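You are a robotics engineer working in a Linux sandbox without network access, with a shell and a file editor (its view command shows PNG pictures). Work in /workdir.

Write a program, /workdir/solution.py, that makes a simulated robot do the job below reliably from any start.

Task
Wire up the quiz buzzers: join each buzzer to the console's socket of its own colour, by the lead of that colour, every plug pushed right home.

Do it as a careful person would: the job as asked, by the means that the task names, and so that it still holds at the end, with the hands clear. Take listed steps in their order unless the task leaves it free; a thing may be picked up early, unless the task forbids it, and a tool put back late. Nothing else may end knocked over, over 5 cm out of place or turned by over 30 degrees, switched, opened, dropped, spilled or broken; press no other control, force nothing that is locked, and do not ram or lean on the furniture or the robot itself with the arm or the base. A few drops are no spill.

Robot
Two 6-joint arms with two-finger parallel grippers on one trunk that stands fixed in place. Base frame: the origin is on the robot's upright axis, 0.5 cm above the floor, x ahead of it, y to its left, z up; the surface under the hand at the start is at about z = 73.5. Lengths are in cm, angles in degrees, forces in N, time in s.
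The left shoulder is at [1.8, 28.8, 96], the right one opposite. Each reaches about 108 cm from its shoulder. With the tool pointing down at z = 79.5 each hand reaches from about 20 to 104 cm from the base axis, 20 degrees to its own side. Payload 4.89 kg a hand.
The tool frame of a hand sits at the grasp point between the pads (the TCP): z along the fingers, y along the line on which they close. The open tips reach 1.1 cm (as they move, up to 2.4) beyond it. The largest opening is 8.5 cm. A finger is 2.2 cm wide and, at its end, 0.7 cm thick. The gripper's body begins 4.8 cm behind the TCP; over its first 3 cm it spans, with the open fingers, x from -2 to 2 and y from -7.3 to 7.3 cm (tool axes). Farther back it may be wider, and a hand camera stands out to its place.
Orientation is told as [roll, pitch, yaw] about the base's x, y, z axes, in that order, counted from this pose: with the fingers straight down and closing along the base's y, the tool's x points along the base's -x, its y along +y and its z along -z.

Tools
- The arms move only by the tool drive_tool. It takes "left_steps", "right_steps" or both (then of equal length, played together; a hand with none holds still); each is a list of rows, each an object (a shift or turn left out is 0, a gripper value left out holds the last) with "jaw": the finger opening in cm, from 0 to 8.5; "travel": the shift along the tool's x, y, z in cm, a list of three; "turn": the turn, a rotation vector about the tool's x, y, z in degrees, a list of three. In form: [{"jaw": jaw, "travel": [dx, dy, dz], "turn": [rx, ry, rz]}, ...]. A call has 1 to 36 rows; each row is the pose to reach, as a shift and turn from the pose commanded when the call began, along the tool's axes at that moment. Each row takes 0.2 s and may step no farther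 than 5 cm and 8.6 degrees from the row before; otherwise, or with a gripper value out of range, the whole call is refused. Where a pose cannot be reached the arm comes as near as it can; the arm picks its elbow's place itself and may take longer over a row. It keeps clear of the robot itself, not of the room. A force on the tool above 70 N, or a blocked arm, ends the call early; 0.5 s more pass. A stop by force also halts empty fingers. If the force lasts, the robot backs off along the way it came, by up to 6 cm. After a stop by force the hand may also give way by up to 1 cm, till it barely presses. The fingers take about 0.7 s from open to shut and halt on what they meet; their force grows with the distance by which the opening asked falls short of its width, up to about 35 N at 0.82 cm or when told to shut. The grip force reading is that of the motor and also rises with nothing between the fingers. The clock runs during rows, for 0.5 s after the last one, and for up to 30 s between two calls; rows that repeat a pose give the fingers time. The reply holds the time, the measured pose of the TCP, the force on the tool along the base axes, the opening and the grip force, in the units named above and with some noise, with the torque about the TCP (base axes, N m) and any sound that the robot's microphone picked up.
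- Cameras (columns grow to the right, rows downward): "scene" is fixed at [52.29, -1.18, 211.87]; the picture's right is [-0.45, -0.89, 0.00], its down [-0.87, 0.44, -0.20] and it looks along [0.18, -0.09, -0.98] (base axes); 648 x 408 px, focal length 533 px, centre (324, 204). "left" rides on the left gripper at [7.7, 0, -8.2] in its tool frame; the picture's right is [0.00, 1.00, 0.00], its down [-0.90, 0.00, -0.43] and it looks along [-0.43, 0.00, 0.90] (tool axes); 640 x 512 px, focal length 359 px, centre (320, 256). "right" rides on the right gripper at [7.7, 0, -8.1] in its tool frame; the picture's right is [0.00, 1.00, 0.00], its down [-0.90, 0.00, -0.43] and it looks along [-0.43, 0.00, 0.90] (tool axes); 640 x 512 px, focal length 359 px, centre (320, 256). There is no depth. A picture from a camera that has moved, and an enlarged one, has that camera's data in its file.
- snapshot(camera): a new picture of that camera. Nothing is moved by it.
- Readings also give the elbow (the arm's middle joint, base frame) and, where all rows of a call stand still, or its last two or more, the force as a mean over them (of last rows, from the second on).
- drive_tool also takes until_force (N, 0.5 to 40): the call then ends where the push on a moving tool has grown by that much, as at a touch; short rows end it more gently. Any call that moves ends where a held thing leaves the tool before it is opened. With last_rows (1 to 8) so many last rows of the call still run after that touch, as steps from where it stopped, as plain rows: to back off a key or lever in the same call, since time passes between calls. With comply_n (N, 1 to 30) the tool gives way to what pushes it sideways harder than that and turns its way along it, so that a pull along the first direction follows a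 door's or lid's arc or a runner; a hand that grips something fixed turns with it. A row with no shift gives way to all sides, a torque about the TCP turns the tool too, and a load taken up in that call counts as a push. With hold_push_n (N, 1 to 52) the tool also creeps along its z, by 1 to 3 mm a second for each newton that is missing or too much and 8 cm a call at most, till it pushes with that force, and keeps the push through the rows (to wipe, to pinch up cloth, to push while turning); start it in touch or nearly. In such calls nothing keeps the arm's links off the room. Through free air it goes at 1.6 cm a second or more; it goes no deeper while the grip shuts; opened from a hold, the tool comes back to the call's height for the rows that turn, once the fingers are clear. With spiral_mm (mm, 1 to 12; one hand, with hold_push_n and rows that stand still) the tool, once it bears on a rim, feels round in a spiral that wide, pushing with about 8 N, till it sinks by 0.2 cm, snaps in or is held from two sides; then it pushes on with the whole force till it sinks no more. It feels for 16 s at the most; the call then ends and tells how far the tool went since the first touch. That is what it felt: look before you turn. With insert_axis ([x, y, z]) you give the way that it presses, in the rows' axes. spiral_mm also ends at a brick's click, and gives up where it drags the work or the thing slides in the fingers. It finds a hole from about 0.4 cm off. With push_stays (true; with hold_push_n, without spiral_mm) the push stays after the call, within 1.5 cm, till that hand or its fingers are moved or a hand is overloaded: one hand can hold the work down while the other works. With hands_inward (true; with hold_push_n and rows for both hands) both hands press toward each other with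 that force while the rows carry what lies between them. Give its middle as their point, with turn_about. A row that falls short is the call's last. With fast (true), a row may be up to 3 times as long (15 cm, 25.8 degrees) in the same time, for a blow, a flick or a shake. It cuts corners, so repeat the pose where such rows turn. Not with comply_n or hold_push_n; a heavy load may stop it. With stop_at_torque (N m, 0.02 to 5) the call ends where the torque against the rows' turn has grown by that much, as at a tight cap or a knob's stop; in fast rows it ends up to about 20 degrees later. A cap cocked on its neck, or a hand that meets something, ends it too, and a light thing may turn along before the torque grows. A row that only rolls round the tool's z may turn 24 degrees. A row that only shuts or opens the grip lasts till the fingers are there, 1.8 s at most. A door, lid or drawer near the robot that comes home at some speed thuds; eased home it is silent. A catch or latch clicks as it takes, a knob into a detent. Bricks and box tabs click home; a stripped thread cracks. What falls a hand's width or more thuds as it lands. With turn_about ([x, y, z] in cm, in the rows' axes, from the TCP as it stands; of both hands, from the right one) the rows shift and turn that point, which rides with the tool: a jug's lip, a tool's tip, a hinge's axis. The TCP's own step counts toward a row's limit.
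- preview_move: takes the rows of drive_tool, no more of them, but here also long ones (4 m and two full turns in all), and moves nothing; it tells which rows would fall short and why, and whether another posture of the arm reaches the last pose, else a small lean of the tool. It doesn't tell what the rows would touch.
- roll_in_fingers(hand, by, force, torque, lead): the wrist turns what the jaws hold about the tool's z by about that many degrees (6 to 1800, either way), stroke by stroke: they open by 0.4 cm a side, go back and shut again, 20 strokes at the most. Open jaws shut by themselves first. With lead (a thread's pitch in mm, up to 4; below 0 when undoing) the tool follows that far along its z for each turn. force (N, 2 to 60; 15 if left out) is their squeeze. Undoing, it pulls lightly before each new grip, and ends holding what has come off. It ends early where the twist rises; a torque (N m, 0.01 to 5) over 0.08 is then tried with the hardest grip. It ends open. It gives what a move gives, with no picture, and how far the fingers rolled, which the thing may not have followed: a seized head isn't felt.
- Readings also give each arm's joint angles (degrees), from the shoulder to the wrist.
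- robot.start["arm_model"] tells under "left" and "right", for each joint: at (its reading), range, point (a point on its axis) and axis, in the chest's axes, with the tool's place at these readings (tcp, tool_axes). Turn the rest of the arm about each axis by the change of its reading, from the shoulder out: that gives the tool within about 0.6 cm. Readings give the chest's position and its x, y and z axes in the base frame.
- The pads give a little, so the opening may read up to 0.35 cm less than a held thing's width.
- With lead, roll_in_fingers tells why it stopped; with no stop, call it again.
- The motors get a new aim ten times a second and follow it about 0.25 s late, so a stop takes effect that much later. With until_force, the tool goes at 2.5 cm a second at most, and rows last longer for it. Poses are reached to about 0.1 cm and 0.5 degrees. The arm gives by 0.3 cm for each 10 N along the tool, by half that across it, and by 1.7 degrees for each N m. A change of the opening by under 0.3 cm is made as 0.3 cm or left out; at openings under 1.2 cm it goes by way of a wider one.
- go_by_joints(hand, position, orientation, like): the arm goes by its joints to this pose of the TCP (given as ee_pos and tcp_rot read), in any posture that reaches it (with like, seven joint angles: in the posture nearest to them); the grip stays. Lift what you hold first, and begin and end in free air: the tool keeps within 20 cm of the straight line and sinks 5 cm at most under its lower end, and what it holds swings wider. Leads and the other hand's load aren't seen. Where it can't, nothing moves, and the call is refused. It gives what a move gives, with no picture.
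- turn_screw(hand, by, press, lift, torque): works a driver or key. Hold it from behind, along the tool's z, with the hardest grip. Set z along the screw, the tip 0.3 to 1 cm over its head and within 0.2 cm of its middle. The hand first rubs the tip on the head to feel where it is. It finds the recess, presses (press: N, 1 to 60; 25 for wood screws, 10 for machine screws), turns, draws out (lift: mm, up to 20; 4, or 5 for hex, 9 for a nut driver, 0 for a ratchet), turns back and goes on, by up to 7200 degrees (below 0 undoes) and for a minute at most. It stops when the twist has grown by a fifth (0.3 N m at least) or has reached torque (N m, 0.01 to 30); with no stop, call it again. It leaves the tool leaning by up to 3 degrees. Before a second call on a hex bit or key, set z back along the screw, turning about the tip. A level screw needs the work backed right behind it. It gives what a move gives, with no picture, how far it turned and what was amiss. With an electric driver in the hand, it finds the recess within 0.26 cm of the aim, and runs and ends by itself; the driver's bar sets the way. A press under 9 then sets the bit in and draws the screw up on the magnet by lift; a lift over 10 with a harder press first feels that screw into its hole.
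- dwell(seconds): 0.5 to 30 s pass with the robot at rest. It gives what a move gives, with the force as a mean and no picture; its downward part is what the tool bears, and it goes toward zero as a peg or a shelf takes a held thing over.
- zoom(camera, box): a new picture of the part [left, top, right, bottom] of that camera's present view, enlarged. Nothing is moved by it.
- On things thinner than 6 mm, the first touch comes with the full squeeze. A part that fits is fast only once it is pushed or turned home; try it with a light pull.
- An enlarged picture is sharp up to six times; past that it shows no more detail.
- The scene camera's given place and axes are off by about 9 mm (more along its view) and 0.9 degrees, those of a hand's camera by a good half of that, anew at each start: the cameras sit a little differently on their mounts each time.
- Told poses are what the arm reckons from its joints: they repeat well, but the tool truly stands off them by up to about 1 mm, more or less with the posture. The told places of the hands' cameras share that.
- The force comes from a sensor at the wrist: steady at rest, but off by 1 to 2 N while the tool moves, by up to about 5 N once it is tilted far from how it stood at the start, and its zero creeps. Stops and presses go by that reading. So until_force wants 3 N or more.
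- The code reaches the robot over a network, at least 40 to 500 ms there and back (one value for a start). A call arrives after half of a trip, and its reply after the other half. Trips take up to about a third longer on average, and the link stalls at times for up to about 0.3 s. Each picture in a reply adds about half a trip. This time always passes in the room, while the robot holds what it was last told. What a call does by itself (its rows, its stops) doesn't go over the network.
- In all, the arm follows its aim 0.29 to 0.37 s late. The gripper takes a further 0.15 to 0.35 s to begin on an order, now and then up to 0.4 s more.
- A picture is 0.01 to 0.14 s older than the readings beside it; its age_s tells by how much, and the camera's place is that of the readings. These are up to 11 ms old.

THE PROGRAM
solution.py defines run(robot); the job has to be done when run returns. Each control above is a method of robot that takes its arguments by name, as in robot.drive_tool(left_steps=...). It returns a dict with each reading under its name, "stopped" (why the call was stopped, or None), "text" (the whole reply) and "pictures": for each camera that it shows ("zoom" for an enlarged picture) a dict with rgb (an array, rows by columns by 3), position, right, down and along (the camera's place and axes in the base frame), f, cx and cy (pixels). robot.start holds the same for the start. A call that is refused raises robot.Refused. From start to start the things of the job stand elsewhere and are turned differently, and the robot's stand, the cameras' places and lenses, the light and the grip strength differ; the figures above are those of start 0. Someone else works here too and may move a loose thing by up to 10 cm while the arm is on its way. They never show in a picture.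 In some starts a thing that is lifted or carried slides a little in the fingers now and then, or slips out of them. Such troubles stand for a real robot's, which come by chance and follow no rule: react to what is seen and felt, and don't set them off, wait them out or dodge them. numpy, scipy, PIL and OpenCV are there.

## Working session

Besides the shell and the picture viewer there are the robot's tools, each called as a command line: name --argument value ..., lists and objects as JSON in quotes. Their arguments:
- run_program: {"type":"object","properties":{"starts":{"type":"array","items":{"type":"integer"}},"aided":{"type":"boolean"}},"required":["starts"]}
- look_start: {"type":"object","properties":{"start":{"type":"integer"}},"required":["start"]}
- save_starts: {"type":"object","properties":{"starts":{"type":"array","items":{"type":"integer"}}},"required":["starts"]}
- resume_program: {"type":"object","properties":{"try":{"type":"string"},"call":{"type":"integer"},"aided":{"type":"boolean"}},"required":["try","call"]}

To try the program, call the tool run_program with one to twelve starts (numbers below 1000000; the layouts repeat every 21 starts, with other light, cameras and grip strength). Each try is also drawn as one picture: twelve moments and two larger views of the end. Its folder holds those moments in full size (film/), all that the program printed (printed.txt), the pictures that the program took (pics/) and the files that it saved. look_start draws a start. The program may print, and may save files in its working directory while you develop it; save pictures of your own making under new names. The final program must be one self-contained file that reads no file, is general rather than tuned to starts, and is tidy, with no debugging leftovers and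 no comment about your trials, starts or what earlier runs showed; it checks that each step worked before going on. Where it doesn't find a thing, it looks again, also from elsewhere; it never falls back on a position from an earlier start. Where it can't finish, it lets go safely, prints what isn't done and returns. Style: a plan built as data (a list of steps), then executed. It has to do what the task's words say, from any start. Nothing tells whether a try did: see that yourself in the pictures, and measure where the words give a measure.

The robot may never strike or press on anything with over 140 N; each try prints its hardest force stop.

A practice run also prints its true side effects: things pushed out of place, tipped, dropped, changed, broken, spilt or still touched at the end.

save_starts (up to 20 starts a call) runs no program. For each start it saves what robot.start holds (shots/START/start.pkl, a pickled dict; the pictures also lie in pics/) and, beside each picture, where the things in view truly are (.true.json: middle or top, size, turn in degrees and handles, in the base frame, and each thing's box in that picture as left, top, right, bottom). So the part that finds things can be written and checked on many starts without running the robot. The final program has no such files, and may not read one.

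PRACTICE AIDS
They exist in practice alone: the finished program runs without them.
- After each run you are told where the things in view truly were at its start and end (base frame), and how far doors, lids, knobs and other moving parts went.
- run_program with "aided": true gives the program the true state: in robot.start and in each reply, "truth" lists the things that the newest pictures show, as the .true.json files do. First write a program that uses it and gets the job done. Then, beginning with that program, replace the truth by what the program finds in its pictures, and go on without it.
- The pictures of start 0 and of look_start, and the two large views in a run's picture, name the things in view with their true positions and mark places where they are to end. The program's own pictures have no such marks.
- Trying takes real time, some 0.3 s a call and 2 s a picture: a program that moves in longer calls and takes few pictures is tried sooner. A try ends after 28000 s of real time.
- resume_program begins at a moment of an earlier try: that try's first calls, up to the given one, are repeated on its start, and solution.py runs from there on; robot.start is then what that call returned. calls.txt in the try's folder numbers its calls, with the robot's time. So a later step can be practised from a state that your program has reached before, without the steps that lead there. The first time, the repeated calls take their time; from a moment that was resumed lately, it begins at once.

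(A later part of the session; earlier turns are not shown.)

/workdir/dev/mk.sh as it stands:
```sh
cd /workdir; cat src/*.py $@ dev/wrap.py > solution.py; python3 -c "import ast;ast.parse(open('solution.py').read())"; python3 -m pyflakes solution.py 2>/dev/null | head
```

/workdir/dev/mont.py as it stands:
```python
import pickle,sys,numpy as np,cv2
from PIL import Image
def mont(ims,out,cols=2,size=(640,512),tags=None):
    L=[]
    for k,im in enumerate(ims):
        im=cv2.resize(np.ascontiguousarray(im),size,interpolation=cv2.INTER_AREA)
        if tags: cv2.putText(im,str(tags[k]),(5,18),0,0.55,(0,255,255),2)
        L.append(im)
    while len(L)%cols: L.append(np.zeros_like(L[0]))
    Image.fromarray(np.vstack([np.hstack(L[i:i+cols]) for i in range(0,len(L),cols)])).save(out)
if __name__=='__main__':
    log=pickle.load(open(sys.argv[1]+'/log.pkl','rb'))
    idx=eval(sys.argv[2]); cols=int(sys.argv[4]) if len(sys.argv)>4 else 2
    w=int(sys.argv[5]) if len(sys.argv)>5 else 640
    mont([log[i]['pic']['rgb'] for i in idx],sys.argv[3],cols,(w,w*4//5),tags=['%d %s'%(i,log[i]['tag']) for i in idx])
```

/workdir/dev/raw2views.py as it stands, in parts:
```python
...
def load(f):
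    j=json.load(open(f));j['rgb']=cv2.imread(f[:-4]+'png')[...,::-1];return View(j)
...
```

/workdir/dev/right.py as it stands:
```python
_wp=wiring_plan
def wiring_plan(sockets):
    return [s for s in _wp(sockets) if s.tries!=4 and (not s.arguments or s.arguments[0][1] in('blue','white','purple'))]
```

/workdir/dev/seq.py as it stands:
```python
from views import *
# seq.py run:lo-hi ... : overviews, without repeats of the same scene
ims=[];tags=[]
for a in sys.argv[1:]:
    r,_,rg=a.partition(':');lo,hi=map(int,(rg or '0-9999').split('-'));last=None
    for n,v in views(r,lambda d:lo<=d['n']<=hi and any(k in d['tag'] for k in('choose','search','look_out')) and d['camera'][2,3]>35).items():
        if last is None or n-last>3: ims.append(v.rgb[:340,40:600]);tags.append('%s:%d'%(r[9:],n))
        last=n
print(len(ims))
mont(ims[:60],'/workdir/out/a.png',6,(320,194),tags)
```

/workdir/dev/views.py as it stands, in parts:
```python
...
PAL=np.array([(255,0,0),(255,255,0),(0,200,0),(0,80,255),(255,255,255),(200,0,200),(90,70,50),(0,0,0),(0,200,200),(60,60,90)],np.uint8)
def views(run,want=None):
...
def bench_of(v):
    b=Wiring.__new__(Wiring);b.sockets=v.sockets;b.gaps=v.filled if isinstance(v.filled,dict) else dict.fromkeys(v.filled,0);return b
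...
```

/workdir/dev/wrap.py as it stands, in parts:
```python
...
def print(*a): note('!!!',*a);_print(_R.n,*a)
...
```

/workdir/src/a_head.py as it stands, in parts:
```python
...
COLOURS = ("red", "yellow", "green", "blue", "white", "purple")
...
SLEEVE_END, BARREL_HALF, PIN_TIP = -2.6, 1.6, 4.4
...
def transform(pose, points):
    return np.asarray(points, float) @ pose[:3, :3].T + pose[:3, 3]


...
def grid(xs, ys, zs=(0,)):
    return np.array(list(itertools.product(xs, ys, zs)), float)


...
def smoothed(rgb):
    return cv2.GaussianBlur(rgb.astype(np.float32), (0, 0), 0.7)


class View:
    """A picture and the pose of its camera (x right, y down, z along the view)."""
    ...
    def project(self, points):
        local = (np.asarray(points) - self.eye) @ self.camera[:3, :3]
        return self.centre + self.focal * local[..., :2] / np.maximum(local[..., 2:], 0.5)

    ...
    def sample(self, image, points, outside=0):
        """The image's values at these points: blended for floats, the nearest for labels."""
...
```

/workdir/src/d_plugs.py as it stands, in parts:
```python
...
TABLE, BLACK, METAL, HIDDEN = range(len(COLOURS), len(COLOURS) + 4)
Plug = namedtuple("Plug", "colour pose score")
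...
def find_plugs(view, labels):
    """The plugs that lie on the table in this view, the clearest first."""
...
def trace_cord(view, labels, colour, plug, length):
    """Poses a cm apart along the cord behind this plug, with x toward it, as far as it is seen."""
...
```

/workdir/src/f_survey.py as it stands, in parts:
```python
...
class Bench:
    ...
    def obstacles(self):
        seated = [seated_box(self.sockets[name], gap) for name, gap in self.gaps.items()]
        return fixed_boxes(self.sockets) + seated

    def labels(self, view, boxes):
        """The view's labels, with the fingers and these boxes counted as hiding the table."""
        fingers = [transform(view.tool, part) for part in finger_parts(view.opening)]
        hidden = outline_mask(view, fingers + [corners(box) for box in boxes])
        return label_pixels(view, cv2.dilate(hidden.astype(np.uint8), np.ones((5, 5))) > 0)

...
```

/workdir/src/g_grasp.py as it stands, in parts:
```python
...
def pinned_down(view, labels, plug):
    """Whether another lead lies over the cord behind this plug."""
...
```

View /workdir/out/a.png

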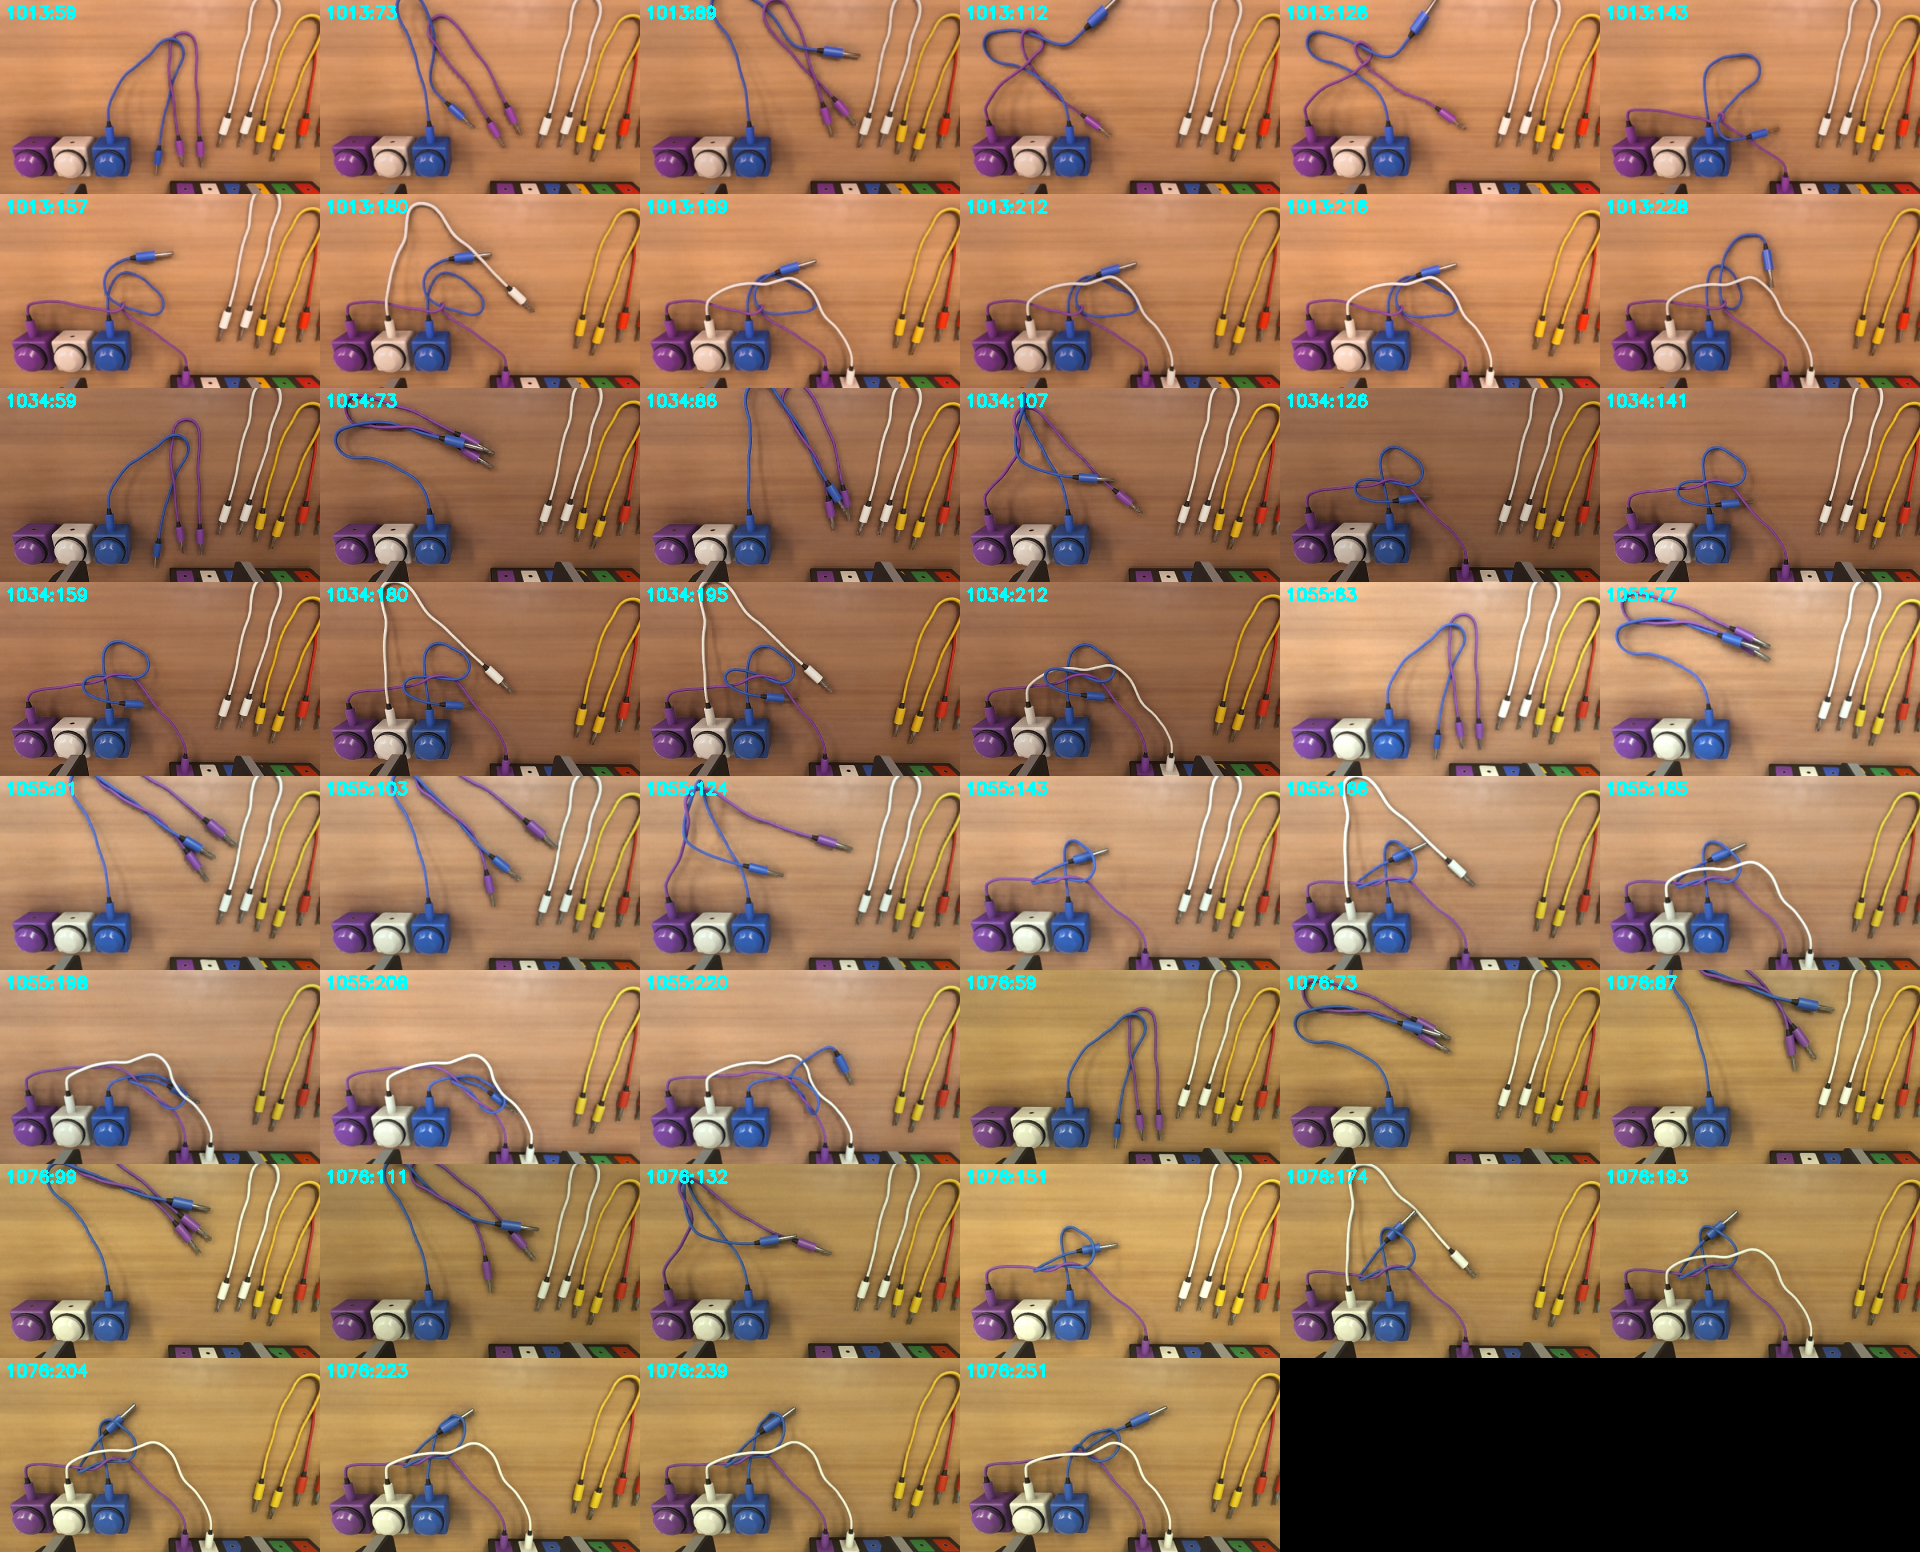

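```bash
cd /workdir; cat > dev/skip1.py <<'E'
_wp2=wiring_plan
def wiring_plan(sockets):
    p=_wp2(sockets)
    i=[k for k,s in enumerate(p) if s.action.__name__=='set_aside']
    return [s for k,s in enumerate(p) if k!=i[0]]
E
sh dev/mk.sh dev/right.py dev/skip1.py
```

```text
(no output)
```

run_program --starts '[1013,1034,1055,1076]' --aided true

```text
start 1013: the program ran to its end; ended at 479 s after 171 calls; force stops 0; side effects: none; picture: runs/020_start1013/film.png
truly, at the start (base frame, cm): red lead middle [65.7, 6.6, 74.5]; red jack plug middle [77.6, 9.6, 74.9], turned -84.0 degrees; red jack plug middle [78.0, 6.0, 74.9], turned -84.0 degrees; yellow lead middle [68.1, 1.1, 74.6]; yellow jack plug middle [81.0, 2.1, 74.9], turned -92.0 degrees; yellow jack plug middle [79.5, -1.6, 74.9], turned -89.0 degrees; green lead middle [82.4, 16.7, 74.5]; green jack plug middle [93.3, 23.0, 74.9], turned -78.0 degrees; green jack plug middle [94.0, 19.5, 74.9], turned -78.0 degrees; blue lead middle [76.0, -19.0, 74.6]; blue jack plug middle [88.3, -20.7, 74.9], turned -104.0 degrees; blue jack plug middle [87.3, -23.9, 74.9], turned -108.0 degrees; white lead middle [65.9, -5.4, 74.5]; white jack plug middle [77.9, -4.7, 74.9], turned -96.0 degrees; white jack plug middle [78.2, -8.6, 74.9], turned -99.0 degrees; purple lead middle [71.3, -15.0, 74.6]
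truly, at the end (base frame, cm): red lead middle [65.7, 6.6, 74.5]; red jack plug middle [77.6, 9.6, 74.9], turned -84.0 degrees; red jack plug middle [78.0, 6.0, 74.9], turned -84.0 degrees; yellow lead middle [68.1, 1.1, 74.6]; yellow jack plug middle [81.0, 2.1, 74.9], turned -92.0 degrees; yellow jack plug middle [79.5, -1.6, 74.9], turned -89.0 degrees; green lead middle [82.4, 16.7, 74.5]; green jack plug middle [93.3, 23.0, 74.9], turned -78.0 degrees; green jack plug middle [94.0, 19.5, 74.9], turned -78.0 degrees; blue lead middle [74.5, -15.8, 75.8]; blue jack plug middle [88.9, -5.4, 77.4], turned -89.0 degrees; blue jack plug middle [79.3, -28.8, 77.4], turned -89.0 degrees; white lead middle [75.0, -21.6, 76.4]; white jack plug middle [89.0, -10.2, 77.4], turned -89.0 degrees; white jack plug middle [79.4, -35.6, 77.4], turned -89.0 degrees; purple lead middle [75.8, -27.5, 76.8]
171 Not home: red buzzer plug, red console plug, yellow buzzer plug, yellow console plug, green buzzer plug, green console plug

start 1034: the program ran to its end; ended at 523 s after 174 calls; force stops 0; side effects: none; picture: runs/020_start1034/film.png
truly, at the start (base frame, cm): red lead middle [65.7, 6.6, 74.0]; red jack plug middle [77.6, 9.6, 74.4], turned -84.0 degrees; red jack plug middle [78.0, 6.0, 74.4], turned -84.0 degrees; yellow lead middle [68.1, 1.1, 74.1]; yellow jack plug middle [81.0, 2.1, 74.4], turned -92.0 degrees; yellow jack plug middle [79.5, -1.6, 74.4], turned -89.0 degrees; green lead middle [82.4, 16.7, 74.0]; green jack plug middle [93.3, 23.0, 74.4], turned -78.0 degrees; green jack plug middle [94.0, 19.5, 74.4], turned -78.0 degrees; blue lead middle [76.0, -19.0, 74.1]; blue jack plug middle [88.3, -20.7, 74.4], turned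 -104.0 degrees; blue jack plug middle [87.3, -23.9, 74.4], turned -108.0 degrees; white lead middle [65.9, -5.4, 74.0]; white jack plug middle [77.9, -4.7, 74.4], turned -96.0 degrees; white jack plug middle [78.2, -8.6, 74.4], turned -99.0 degrees; purple lead middle [71.3, -15.0, 74.1]
truly, at the end (base frame, cm): red lead middle [65.7, 6.6, 74.0]; red jack plug middle [77.6, 9.6, 74.4], turned -84.0 degrees; red jack plug middle [78.0, 6.0, 74.4], turned -84.0 degrees; yellow lead middle [68.1, 1.1, 74.1]; yellow jack plug middle [81.0, 2.1, 74.4], turned -92.0 degrees; yellow jack plug middle [79.5, -1.6, 74.4], turned -89.0 degrees; green lead middle [82.4, 16.7, 74.0]; green jack plug middle [93.3, 23.0, 74.4], turned -78.0 degrees; green jack plug middle [94.0, 19.5, 74.4], turned -78.0 degrees; blue lead middle [74.5, -15.7, 75.2]; blue jack plug middle [88.9, -5.4, 76.9], turned -89.0 degrees; blue jack plug middle [79.3, -28.8, 76.9], turned -89.0 degrees; white lead middle [75.0, -21.6, 75.9]; white jack plug middle [89.0, -10.2, 76.9], turned -89.0 degrees; white jack plug middle [79.4, -35.6, 76.9], turned -89.0 degrees; purple lead middle [75.8, -27.6, 76.2]
174 Not home: red buzzer plug, red console plug, yellow buzzer plug, yellow console plug, green buzzer plug, green console plug

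start 1055: the program ran to its end; ended at 530 s after 175 calls; force stops 0; side effects: none; picture: runs/020_start1055/film.png
truly, at the start (base frame, cm): red lead middle [65.7, 6.6, 74.8]; red jack plug middle [77.6, 9.6, 75.2], turned -84.0 degrees; red jack plug middle [78.0, 6.0, 75.2], turned -84.0 degrees; yellow lead middle [68.1, 1.1, 74.8]; yellow jack plug middle [81.0, 2.1, 75.2], turned -92.0 degrees; yellow jack plug middle [79.5, -1.5, 75.2], turned -89.0 degrees; green lead middle [82.4, 16.8, 74.8]; green jack plug middle [93.3, 23.0, 75.2], turned -78.0 degrees; green jack plug middle [94.0, 19.5, 75.2], turned -78.0 degrees; blue lead middle [76.0, -18.9, 74.9]; blue jack plug middle [88.3, -20.6, 75.2], turned -104.0 degrees; blue jack plug middle [87.3, -23.9, 75.2], turned -108.0 degrees; white lead middle [65.9, -5.4, 74.8]; white jack plug middle [77.9, -4.7, 75.2], turned -96.0 degrees; white jack plug middle [78.2, -8.5, 75.2], turned -99.0 degrees; purple lead middle [71.3, -15.0, 74.9]
truly, at the end (base frame, cm): red lead middle [65.7, 6.6, 74.8]; red jack plug middle [77.6, 9.6, 75.2], turned -84.0 degrees; red jack plug middle [78.0, 6.0, 75.2], turned -84.0 degrees; yellow lead middle [68.1, 1.1, 74.8]; yellow jack plug middle [81.0, 2.1, 75.2], turned -92.0 degrees; yellow jack plug middle [79.5, -1.5, 75.2], turned -89.0 degrees; green lead middle [82.4, 16.8, 74.8]; green jack plug middle [93.3, 23.0, 75.2], turned -78.0 degrees; green jack plug middle [94.0, 19.5, 75.2], turned -78.0 degrees; blue lead middle [74.5, -15.7, 76.0]; blue jack plug middle [88.9, -5.4, 77.6], turned -89.0 degrees; blue jack plug middle [79.3, -28.7, 77.6], turned -89.0 degrees; white lead middle [75.0, -21.5, 76.7]; white jack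 plug middle [89.0, -10.2, 77.6], turned -89.0 degrees; white jack plug middle [79.4, -35.5, 77.6], turned -90.0 degrees; purple lead middle [75.8, -27.5, 77.0]
175 Not home: red buzzer plug, red console plug, yellow buzzer plug, yellow console plug, green buzzer plug, green console plug

start 1076: the program ran to its end; ended at 496 s after 177 calls; force stops 0; side effects: none; picture: runs/020_start1076/film.png
truly, at the start (base frame, cm): red lead middle [65.7, 6.6, 75.0]; red jack plug middle [77.6, 9.6, 75.4], turned -84.0 degrees; red jack plug middle [78.0, 6.0, 75.4], turned -84.0 degrees; yellow lead middle [68.1, 1.1, 75.1]; yellow jack plug middle [81.0, 2.1, 75.4], turned -92.0 degrees; yellow jack plug middle [79.5, -1.6, 75.4], turned -89.0 degrees; green lead middle [82.4, 16.7, 75.0]; green jack plug middle [93.3, 23.0, 75.4], turned -78.0 degrees; green jack plug middle [94.0, 19.5, 75.4], turned -78.0 degrees; blue lead middle [76.0, -19.0, 75.1]; blue jack plug middle [88.3, -20.7, 75.4], turned -104.0 degrees; blue jack plug middle [87.3, -23.9, 75.4], turned -108.0 degrees; white lead middle [65.9, -5.4, 75.0]; white jack plug middle [77.9, -4.7, 75.4], turned -96.0 degrees; white jack plug middle [78.2, -8.6, 75.4], turned -99.0 degrees; purple lead middle [71.3, -15.0, 75.1]
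truly, at the end (base frame, cm): red lead middle [65.7, 6.6, 75.0]; red jack plug middle [77.6, 9.6, 75.4], turned -84.0 degrees; red jack plug middle [78.0, 6.0, 75.4], turned -84.0 degrees; yellow lead middle [68.1, 1.1, 75.1]; yellow jack plug middle [81.0, 2.1, 75.4], turned -92.0 degrees; yellow jack plug middle [79.5, -1.6, 75.4], turned -89.0 degrees; green lead middle [82.4, 16.7, 75.0]; green jack plug middle [93.3, 23.0, 75.4], turned -78.0 degrees; green jack plug middle [94.0, 19.5, 75.4], turned -78.0 degrees; blue lead middle [74.5, -15.8, 76.2]; blue jack plug middle [88.9, -5.4, 77.9], turned -89.0 degrees; blue jack plug middle [79.3, -28.8, 77.9], turned -89.0 degrees; white lead middle [75.0, -21.6, 76.9]; white jack plug middle [89.0, -10.2, 77.9], turned -89.0 degrees; white jack plug middle [79.4, -35.6, 77.9], turned -89.0 degrees; purple lead middle [75.8, -27.6, 77.3]
177 Not home: red buzzer plug, red console plug, yellow buzzer plug, yellow console plug, green buzzer plug, green console plug
```

```bash
cd /workdir/dev; python3 seq.py 020_start1013:55-999 020_start1034:55-999 020_start1055:55-999 020_start1076:55-999
```

```text
24
```

View /workdir/out/a.png

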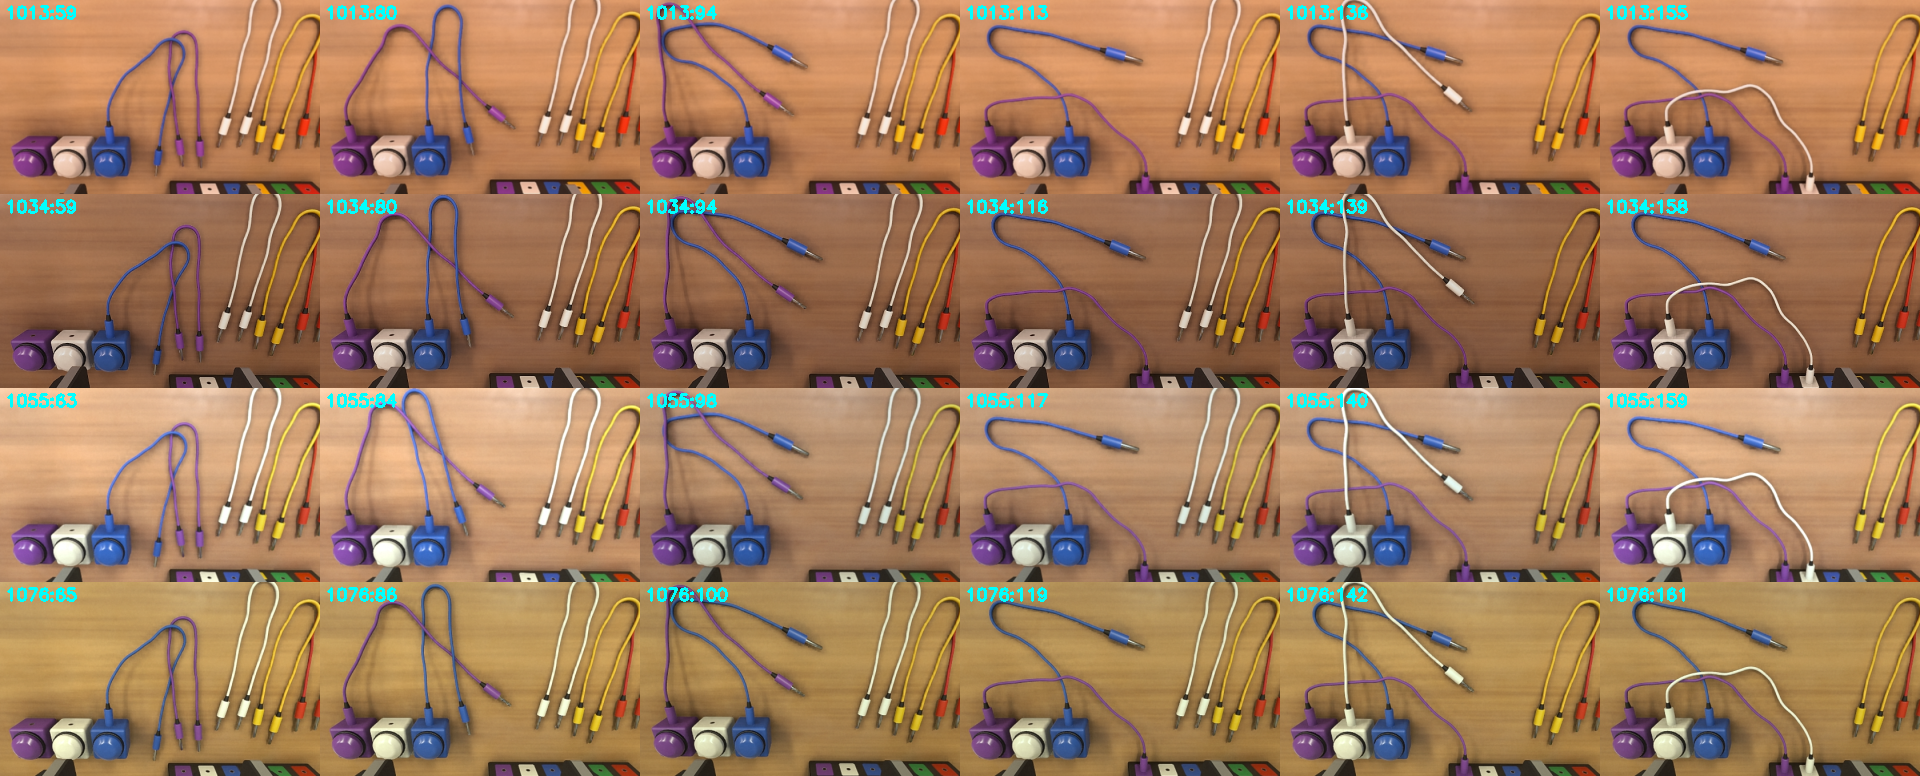

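```bash
cd /workdir/dev; cat views.py; cat > t24.py <<'E'
from views import *
import multiprocessing as mp, pickle
# collect the first overview of every set_aside step
def one(f):
    run=f.split('/')[3];want={};cur=None;out=[]
    for l in open(f):
        if '===' in l: cur=l.split('===')[1].strip()
        if 'look view_from<' in l and any(k in l for k in('choose','search','look_out')) and cur:
            n=int(l[1:].split()[0])
            if 'aside' in cur or (run[:3]=='020' and not want and 'purple' in cur): want[n]='green' if 'green' in cur else 'blue'
            cur=None
    for n,v in views(run,lambda d:d['n'] in want).items():
        b=bench_of(v);L=b.labels(v,b.obstacles())
        for p in find_plugs(v,L):
            if p.colour==want[n] and transform(p.pose,(PIN_TIP,0,0))[0]>-20.5:
                v.smooth=None
                out.append((run,n,v,L,p));break
    return out
R=sum(mp.Pool(2).map(one,sorted(sum((glob.glob('/workdir/runs/%s_start*/log.txt'%a) for a in sys.argv[1:]),[]))),[])
print(len(R))
pickle.dump([(r,n,dict(v.__dict__),L,tuple(p)) for r,n,v,L,p in R],open('/workdir/out/aside.pkl','wb'))
E
time python3 t24.py 012 014 015 018 019 020
```

```text
import pickle,glob,sys
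exec(''.join(open(f).read() for f in sorted(glob.glob('/workdir/src/*.py'))))
from mont import mont
np.set_printoptions(precision=2,suppress=True,linewidth=180)
PAL=np.array([(255,0,0),(255,255,0),(0,200,0),(0,80,255),(255,255,255),(200,0,200),(90,70,50),(0,0,0),(0,200,200),(60,60,90)],np.uint8)
def views(run,want=None):
    out={}
    with open(f'/workdir/runs/{run}/views.pkl','rb') as f:
        while True:
            try: d=pickle.load(f)
            except EOFError: break
            if want and not want(d): continue
            v=View.__new__(View);v.__dict__.update(d);v.rgb=cv2.imdecode(d['png'],1);v.smooth=cv2.GaussianBlur(v.rgb.astype(np.float32),(0,0),0.7);out[d['n']]=v
    return out
def bench_of(v):
    b=Wiring.__new__(Wiring);b.sockets=v.sockets;b.gaps=v.filled if isinstance(v.filled,dict) else dict.fromkeys(v.filled,0);return b
if __name__=='__main__':
    ns=eval(sys.argv[2]);V=views(sys.argv[1],(lambda d:ns in d['tag']) if isinstance(ns,str) else (lambda d:d['n'] in ns))
    cols=int(sys.argv[3]) if len(sys.argv)>3 else 2;w=int(sys.argv[4]) if len(sys.argv)>4 else 640
    mont([v.rgb for v in V.values()],'/workdir/out/a.png',cols,(w,w*4//5),['%d %s'%(n,v.tag) for n,v in V.items()])
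108
real	0m27.238s
user	0m46.530s
sys	0m2.401s
```

```bash
cd /workdir/dev; cat > t25.py <<'E'
from views import *
R=pickle.load(open('/workdir/out/aside.pkl','rb'));ims=[];tags=[];seen=set()
for run,n,d,L,p in R:
    v=View.__new__(View);v.__dict__.update(d);p=Plug(*p);v.smooth=smoothed(v.rgb)
    c=trace_cord(v,L,p.colour,p.pose,18)
    near=v.sample(L,np.array([transform(q,grid((0,),np.linspace(-.9,.9,9))) for q in c+[p.pose]]),HIDDEN)
    if ((near<TABLE)&(near!=COLOURS.index(p.colour))).sum()>1 or len(c)<15:
        st=int(run[9:]);
        if (st,n) in seen: continue
        seen.add((st,n))
        x,y=np.clip(v.project(transform(p.pose,(-9,0,0))).astype(int)-(60,110),0,(520,292))
        r=pinned_down(v,L,p)
        lab=PAL[L].copy()
        for q in c: cv2.circle(lab,tuple(v.project(q[:3,3]).round().astype(int).tolist()),0,(255,255,0),-1)
        ims.append((st%21,np.hstack([v.rgb[y:y+220,x:x+120],lab[y:y+220,x:x+120]]),'L%d %d:%d %s %d'%(st%21,st,n,'PIN' if r else '',len(v.filled))))
ims.sort(key=lambda t:t[0]);print(len(ims))
a,b=int(sys.argv[1]),int(sys.argv[2])
mont([i[1] for i in ims[a:b]],'/workdir/out/a.png',5,(400,366),[i[2] for i in ims[a:b]])
E
python3 t25.py 0 20
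```

```text
50
```

View /workdir/out/a.png

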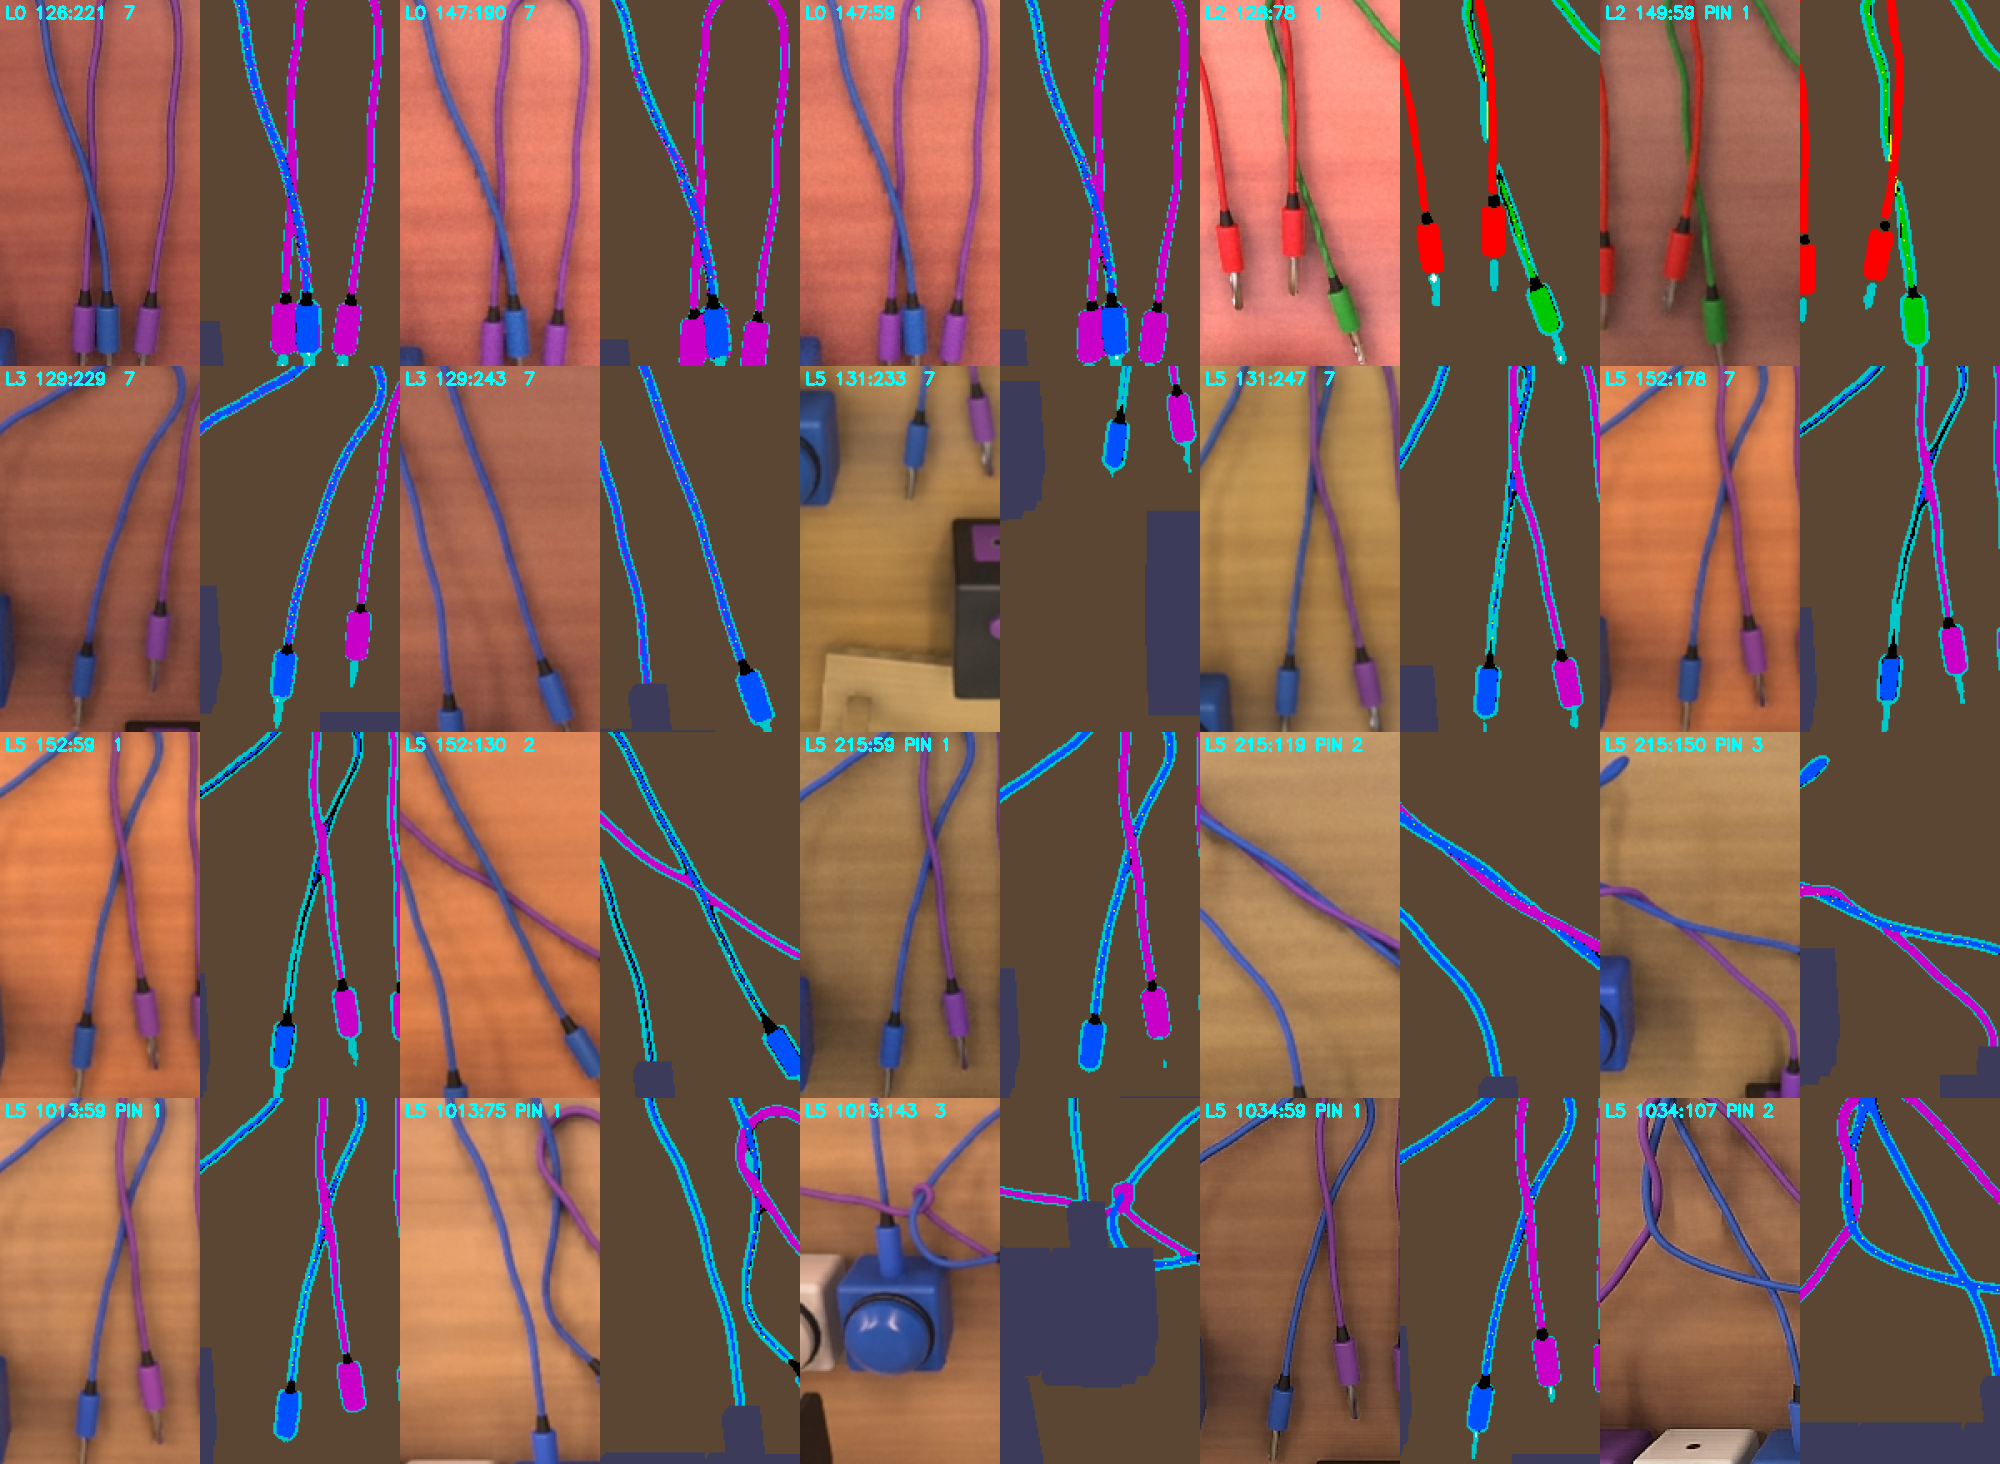

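```bash
cd /workdir; cat src/e_room.py src/f_survey.py; cat dev/wrap.py; cat dev/left.py
```

```text
# ---------------------------------------------------------------- keeping clear

def finger_sections(opening):
    """A finger and its links, from the tip back: half their depth, inner and outer y, and z."""
    half = opening / 2
    tip = np.sqrt(5.75 ** 2 - (half - 0.57) ** 2) - 3.3
    outline = ((FINGER_HALF_WIDTH, FINGER_THICKNESS, 0), (1.1, 0.8, 0.55), (1.1, 1.2, 0.65),
               (1.1, 1.45, 1.1), (1.1, 1.45, 3.5), (1.5, 1.8, 3.9), (1.5, 2.8, 4.55),
               (1.5, 3.05, 4.9), (2.0, 3.8, 6.4), (2.0, max(6.4 - half, 3.1), 9.3))
    return np.array([(depth, half, half + outer, tip - back) for depth, outer, back in outline])


def finger_parts(opening):
    """The corners of the fingers' convex parts, in the tool frame."""
    sections = finger_sections(opening)
    return [np.vstack([grid((-depth, depth), (side * inner, side * outer), (z,))
                       for depth, inner, outer, z in pair])
            for pair in zip(sections, sections[1:]) for side in (-1, 1)]


@functools.cache
def gripper_points(opening):
    """Points all over the gripper and its camera, in the tool frame."""
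    sections = finger_sections(opening)
    fingers = [grid(np.linspace(-depth, depth, 3), side * np.linspace(inner, outer, 4), (z,))
               for low, high in zip(sections, sections[1:]) for side in (-1, 1)
               for depth, inner, outer, z in np.linspace(low, high, int(low[3] - high[3]) + 1, False)]
    return np.vstack(fingers + [grid((-2, 2), np.linspace(-6.4, 6.4, 9), (-6.9,)),
                                grid((-3.8, 0, 3.8), (-3.8, 0, 3.8), (-9.5,)),
                                grid((6, 8, 10), (-1.8, 0, 1.8), (-7.4,))])


PLUG_POINTS = np.vstack([grid((-3.5, SLEEVE_END, 2.5, 3.5, PIN_TIP), (-0.3, 0.3), (-0.3,)),
                         grid((-BARREL_HALF, 0, BARREL_HALF), (-0.6, 0.6), (-0.6, 0.6))])


def fixed_boxes(sockets):
    """The console, and each buzzer with its dome and its bracket."""
    boxes = [((0, -15, 0), (10, 15, 8.2))]
    for (kind, _), (x, y, _) in sockets.items():
        if kind == "buzzer":
            boxes += [((x, y - 3, 0), (x + 6, y + 3, 5)),
                      ((x + 0.5, y - 2.5, 5), (x + 5.5, y + 2.5, 6.6)),
                      ((x + 1.1, y - 1.9, 6), (x + 4.9, y + 1.9, 7.7)),
                      ((x + 6, y - 2.6, 0), (x + 8.2, y + 2.6, 0.5))]
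    return boxes


def seated_box(socket, gap):
    return socket + (SLEEVE_END - SEATED - gap, -0.7, -0.7), socket + (0, 0.7, 0.7)


def clearance(points, boxes):
    """The least distance from the points to the boxes; below zero inside one."""
    low, high = np.array(boxes, float).transpose(1, 0, 2)
    near = (np.maximum(low - points.max(axis=0), points.min(axis=0) - high) < 5).all(axis=1)
    outside = np.maximum(low[near] - points[:, None], points[:, None] - high[near])
    distances = np.linalg.norm(np.maximum(outside, 0), axis=2) + np.minimum(outside.max(axis=2), 0)
    return distances.min(initial=5)


def room_for(tool, opening, boxes):
    return clearance(transform(tool, gripper_points(opening)), boxes)


def way_round(start, end, sockets):
    """The corners of a short way over the table that leads round the console and the buzzers."""
    boxes = [box for box in fixed_boxes(sockets) if box[1][2] > 1]
    start, end = (np.r_[place[:2], 0] for place in (start, end))
    gates = grid((-0.5, -15.5), (-19, 19))
    wanted = min(2.5, clearance(np.array([start, end]), boxes)) - 0.1

    def cost(way):
        points = np.vstack([np.linspace(a, b, 30) for a, b in zip(way, way[1:])])
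        length = np.linalg.norm(np.diff(way, axis=0), axis=1).sum()
        return length + 50 * max(0, wanted - clearance(points, boxes))

    return min((np.array([start, *via, end]) for count in range(3)
                for via in itertools.permutations(gates, count)), key=cost)


# ---------------------------------------------------------------- the bench

class Bench:
    """The two hands and what is known of the things before them."""

    def __init__(self, robot):
        self.hands = [Hand(robot, "left"), Hand(robot, "right")]
        self.ready = []         # hands whose camera is calibrated
        self.sockets = {}       # (kind, colour) -> middle of the hole
        self.gaps = {}          # for each socket with a plug in it: how far that is from home

    def use(self, hand):
        for other in self.hands:
            if other is not hand:
                other.park()
        return hand

    def obstacles(self):
        seated = [seated_box(self.sockets[name], gap) for name, gap in self.gaps.items()]
        return fixed_boxes(self.sockets) + seated

    def labels(self, view, boxes):
        """The view's labels, with the fingers and these boxes counted as hiding the table."""
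        fingers = [transform(view.tool, part) for part in finger_parts(view.opening)]
        hidden = outline_mask(view, fingers + [corners(box) for box in boxes])
        return label_pixels(view, cv2.dilate(hidden.astype(np.uint8), np.ones((5, 5))) > 0)

    def view_from(self, hand, *viewpoint, **angles):
        self.use(hand).travel(hand.viewpoint(*viewpoint, **angles), jaw=JAW_OPEN)
        return hand.look()

    def find_console(self):
        """Set the bench frame roughly; gives the console's colours from right to left."""
        for hand in self.hands:
            hand.bench = frame((0, 0, TABLE_ROUGHLY))
        views = [hand.place(hand.first_view) for hand in self.hands]
        bearings = itertools.cycle((-10, 20, -40, 45, 5, -25))
        for attempt in range(10):
            row, order = console_row([mark for view in views for mark in socket_marks(view)])
            if row is None:
                bench = frame(yaw=next(bearings)) @ frame((85, 0, TABLE_ROUGHLY))
            else:
                bench = self.hands[0].bench @ row
            for hand in self.hands:
                hand.bench = bench
            if len(order) == len(COLOURS) and attempt > 0:
                return order
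            hand = max(self.hands, key=lambda hand: hand.spare(FINGERS_DOWN))
            views = [self.view_from(hand, (0, 0, SOCKET_HEIGHT), (29, 25, 33)[attempt % 3] if order else 42,
                                    yaw=(0, 15, 0, -15)[attempt % 4], tilt=20, above=6)]
        raise Failed("the console was not found")

    def survey(self):
        """Find all twelve sockets, and calibrate both hands' cameras on them."""
        self.ready, self.sockets = [], {}
        order = self.find_console()
        for hand in sorted(self.hands, key=lambda hand: hand.parked):
            side, marks = hand.side, []
            # Where to look (x, y), from how far, and the view's yaw, tilt and aim.
            rounds = ((((0, 0), 25, -35, 12, 0), ((0, 0), 24, 20, 33, 24), ((-5, 18), 34, 0, 25, 16),
                       ((-8, 30), 27, 25, 22, 5), ((-8, 30), 26, -25, 20, 10)),
                      (((-8, 32), 25, 0, 28, 12), ((-8, 26), 30, -10, 30, 5), ((0, 4), 24, -15, 22, 8)),
                      (((-8, 42), 30, 0, 25, 10), ((-14, 32), 28, 12, 30, 5), ((-2, 32), 30, -12, 25, 15)))
            for looks in rounds:
                for (x, y), distance, yaw, tilt, above in looks:
                    marks += socket_marks(self.view_from(hand, (x, side * y, SOCKET_HEIGHT), distance,
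                                                         yaw=side * yaw, tilt=tilt, above=above))
                found = calibrate(hand, marks, order)
                buzzers = [name for name in found if name[0] == "buzzer" and side * found[name][1] > 0]
                if len(buzzers) >= 3 and len(found) >= 8:
                    break
            if len(found) >= 5:
                self.ready.append(hand)
                self.sockets.update({name: found[name] for name in found
                                     if name[0] == "console" or name in buzzers})
        if not self.ready:
            raise Failed("the sockets could not be measured")
        for hand in self.hands:
            hand.boxes = fixed_boxes(self.sockets)




# ---- development wrapper
import pickle as _pk, time as _tm
np.set_printoptions(precision=2,suppress=True,linewidth=200)
class _Logged:
    def __init__(s,robot):
        s._r=robot;s.start=robot.start;s.Refused=robot.Refused;s.n=0;s.t0=_tm.time();s.t=0;s.truth=None
    def __getattr__(s,k):
        f=getattr(s._r,k)
        def call(**kw):
            r=f(**kw);s.n+=1;s.t=r.get('time_s',s.t)
            if r.get('pictures'): s.truth=r.get('truth')
            return r
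        return call
def _extra(r): return [l for l in r['text'].split('\n') if not l.startswith(('left_','right_','left joints','right joints','chest','time','stopped in'))]
_print=print
def note(*a):
    with open('log.txt','a') as f: _print('[%d %.0f/%.0f]'%(_R.n,_R.t,_tm.time()-_R.t0),*a,file=f)
def print(*a): note('!!!',*a);_print(_R.n,*a)
_look,_drive=Hand.look,Hand.drive
def _l(s,closely_at=None):
    import sys
    v=_look(s,closely_at);fr=sys._getframe(1);tag=fr.f_code.co_name+'<'+fr.f_back.f_code.co_name
    d={k:x for k,x in v.__dict__.items() if k not in('smooth','rgb')}
    d.update(png=cv2.imencode('.png',v.rgb)[1],hand=s.name,bench=s.bench,n=_R.n,tag=tag,truth=_R.truth,sockets=dict(_B[0].sockets),filled=dict(_B[0].gaps))
    with open('views.pkl','ab') as f: _pk.dump(d,f)
    note('   look',tag);return v
def _d(s,rows,**o):
    r=_drive(s,rows,**o);p=s.pose
    note('   ',s.name[0],len(rows),{k[:5]:v for k,v in o.items() if k!='insert_axis'} or '',p[:3,3],Rotation.from_matrix((p@FINGERS_DOWN)[:3,:3]).as_euler('xyz',degrees=True).round(1),'F',s.force.round(1),'w',s.opening,(r or '')[:170].replace('the force on the tool changed by as much as was asked; the commanded pose now lies on the row\'s line, as far along as the tool got','FORCE'),*_extra(s.reply))
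    return r
Hand.look,Hand.drive=_l,_d
_B=[];_init=Bench.__init__
def _i(s,r): _B.append(s);_init(s,r)
Bench.__init__=_i
def _spy(owner,name,show):
    f=owner[name] if isinstance(owner,dict) else getattr(owner,name)
    def g(*a,**k):
        r=f(*a,**k);note('  ',name,*show(r,*a));return r
    if isinstance(owner,dict): owner[name]=g
    else: setattr(owner,name,g)
_spy(Wiring,'best_grasp',lambda r,s,n,*a:(n,None) if r is None else (n,r.hand.name,state_of(r.target.pose),'behind %.1f tc %.1f'%r.target[1:],r.style[:8],'cost %.1f'%r.cost))
_spy(Wiring,'aim',lambda r,s,h,n:(n,r-s.sockets[n],state_of(h.pose@h.held),'bite %.2f'%bite(h.held)))
_spy(globals(),'plug_gap',lambda r,v,l,c,s:(c,s,r))
_spy(globals(),'best_fit',lambda r,v,p,s:(state_of(inverse(p[0])@r[0]),'%.2f'%r[1]))
_conn=Wiring.connect
def connect(s,n): note('=== connect',n);_conn(s,n)
Wiring.connect=connect
_sa=Wiring.set_aside
def set_aside(s,n,k): note('=== aside',n,k);_sa(s,n,k)
Wiring.set_aside=set_aside
_run=run
def run(robot):
    global _R
    _R=_Logged(robot);_run(_R);note('end')
_wp=wiring_plan
def wiring_plan(sockets):
    return [s for s in _wp(sockets) if s.tries!=4 and (not s.arguments or s.arguments[0][1] in('red','green','yellow'))]
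```

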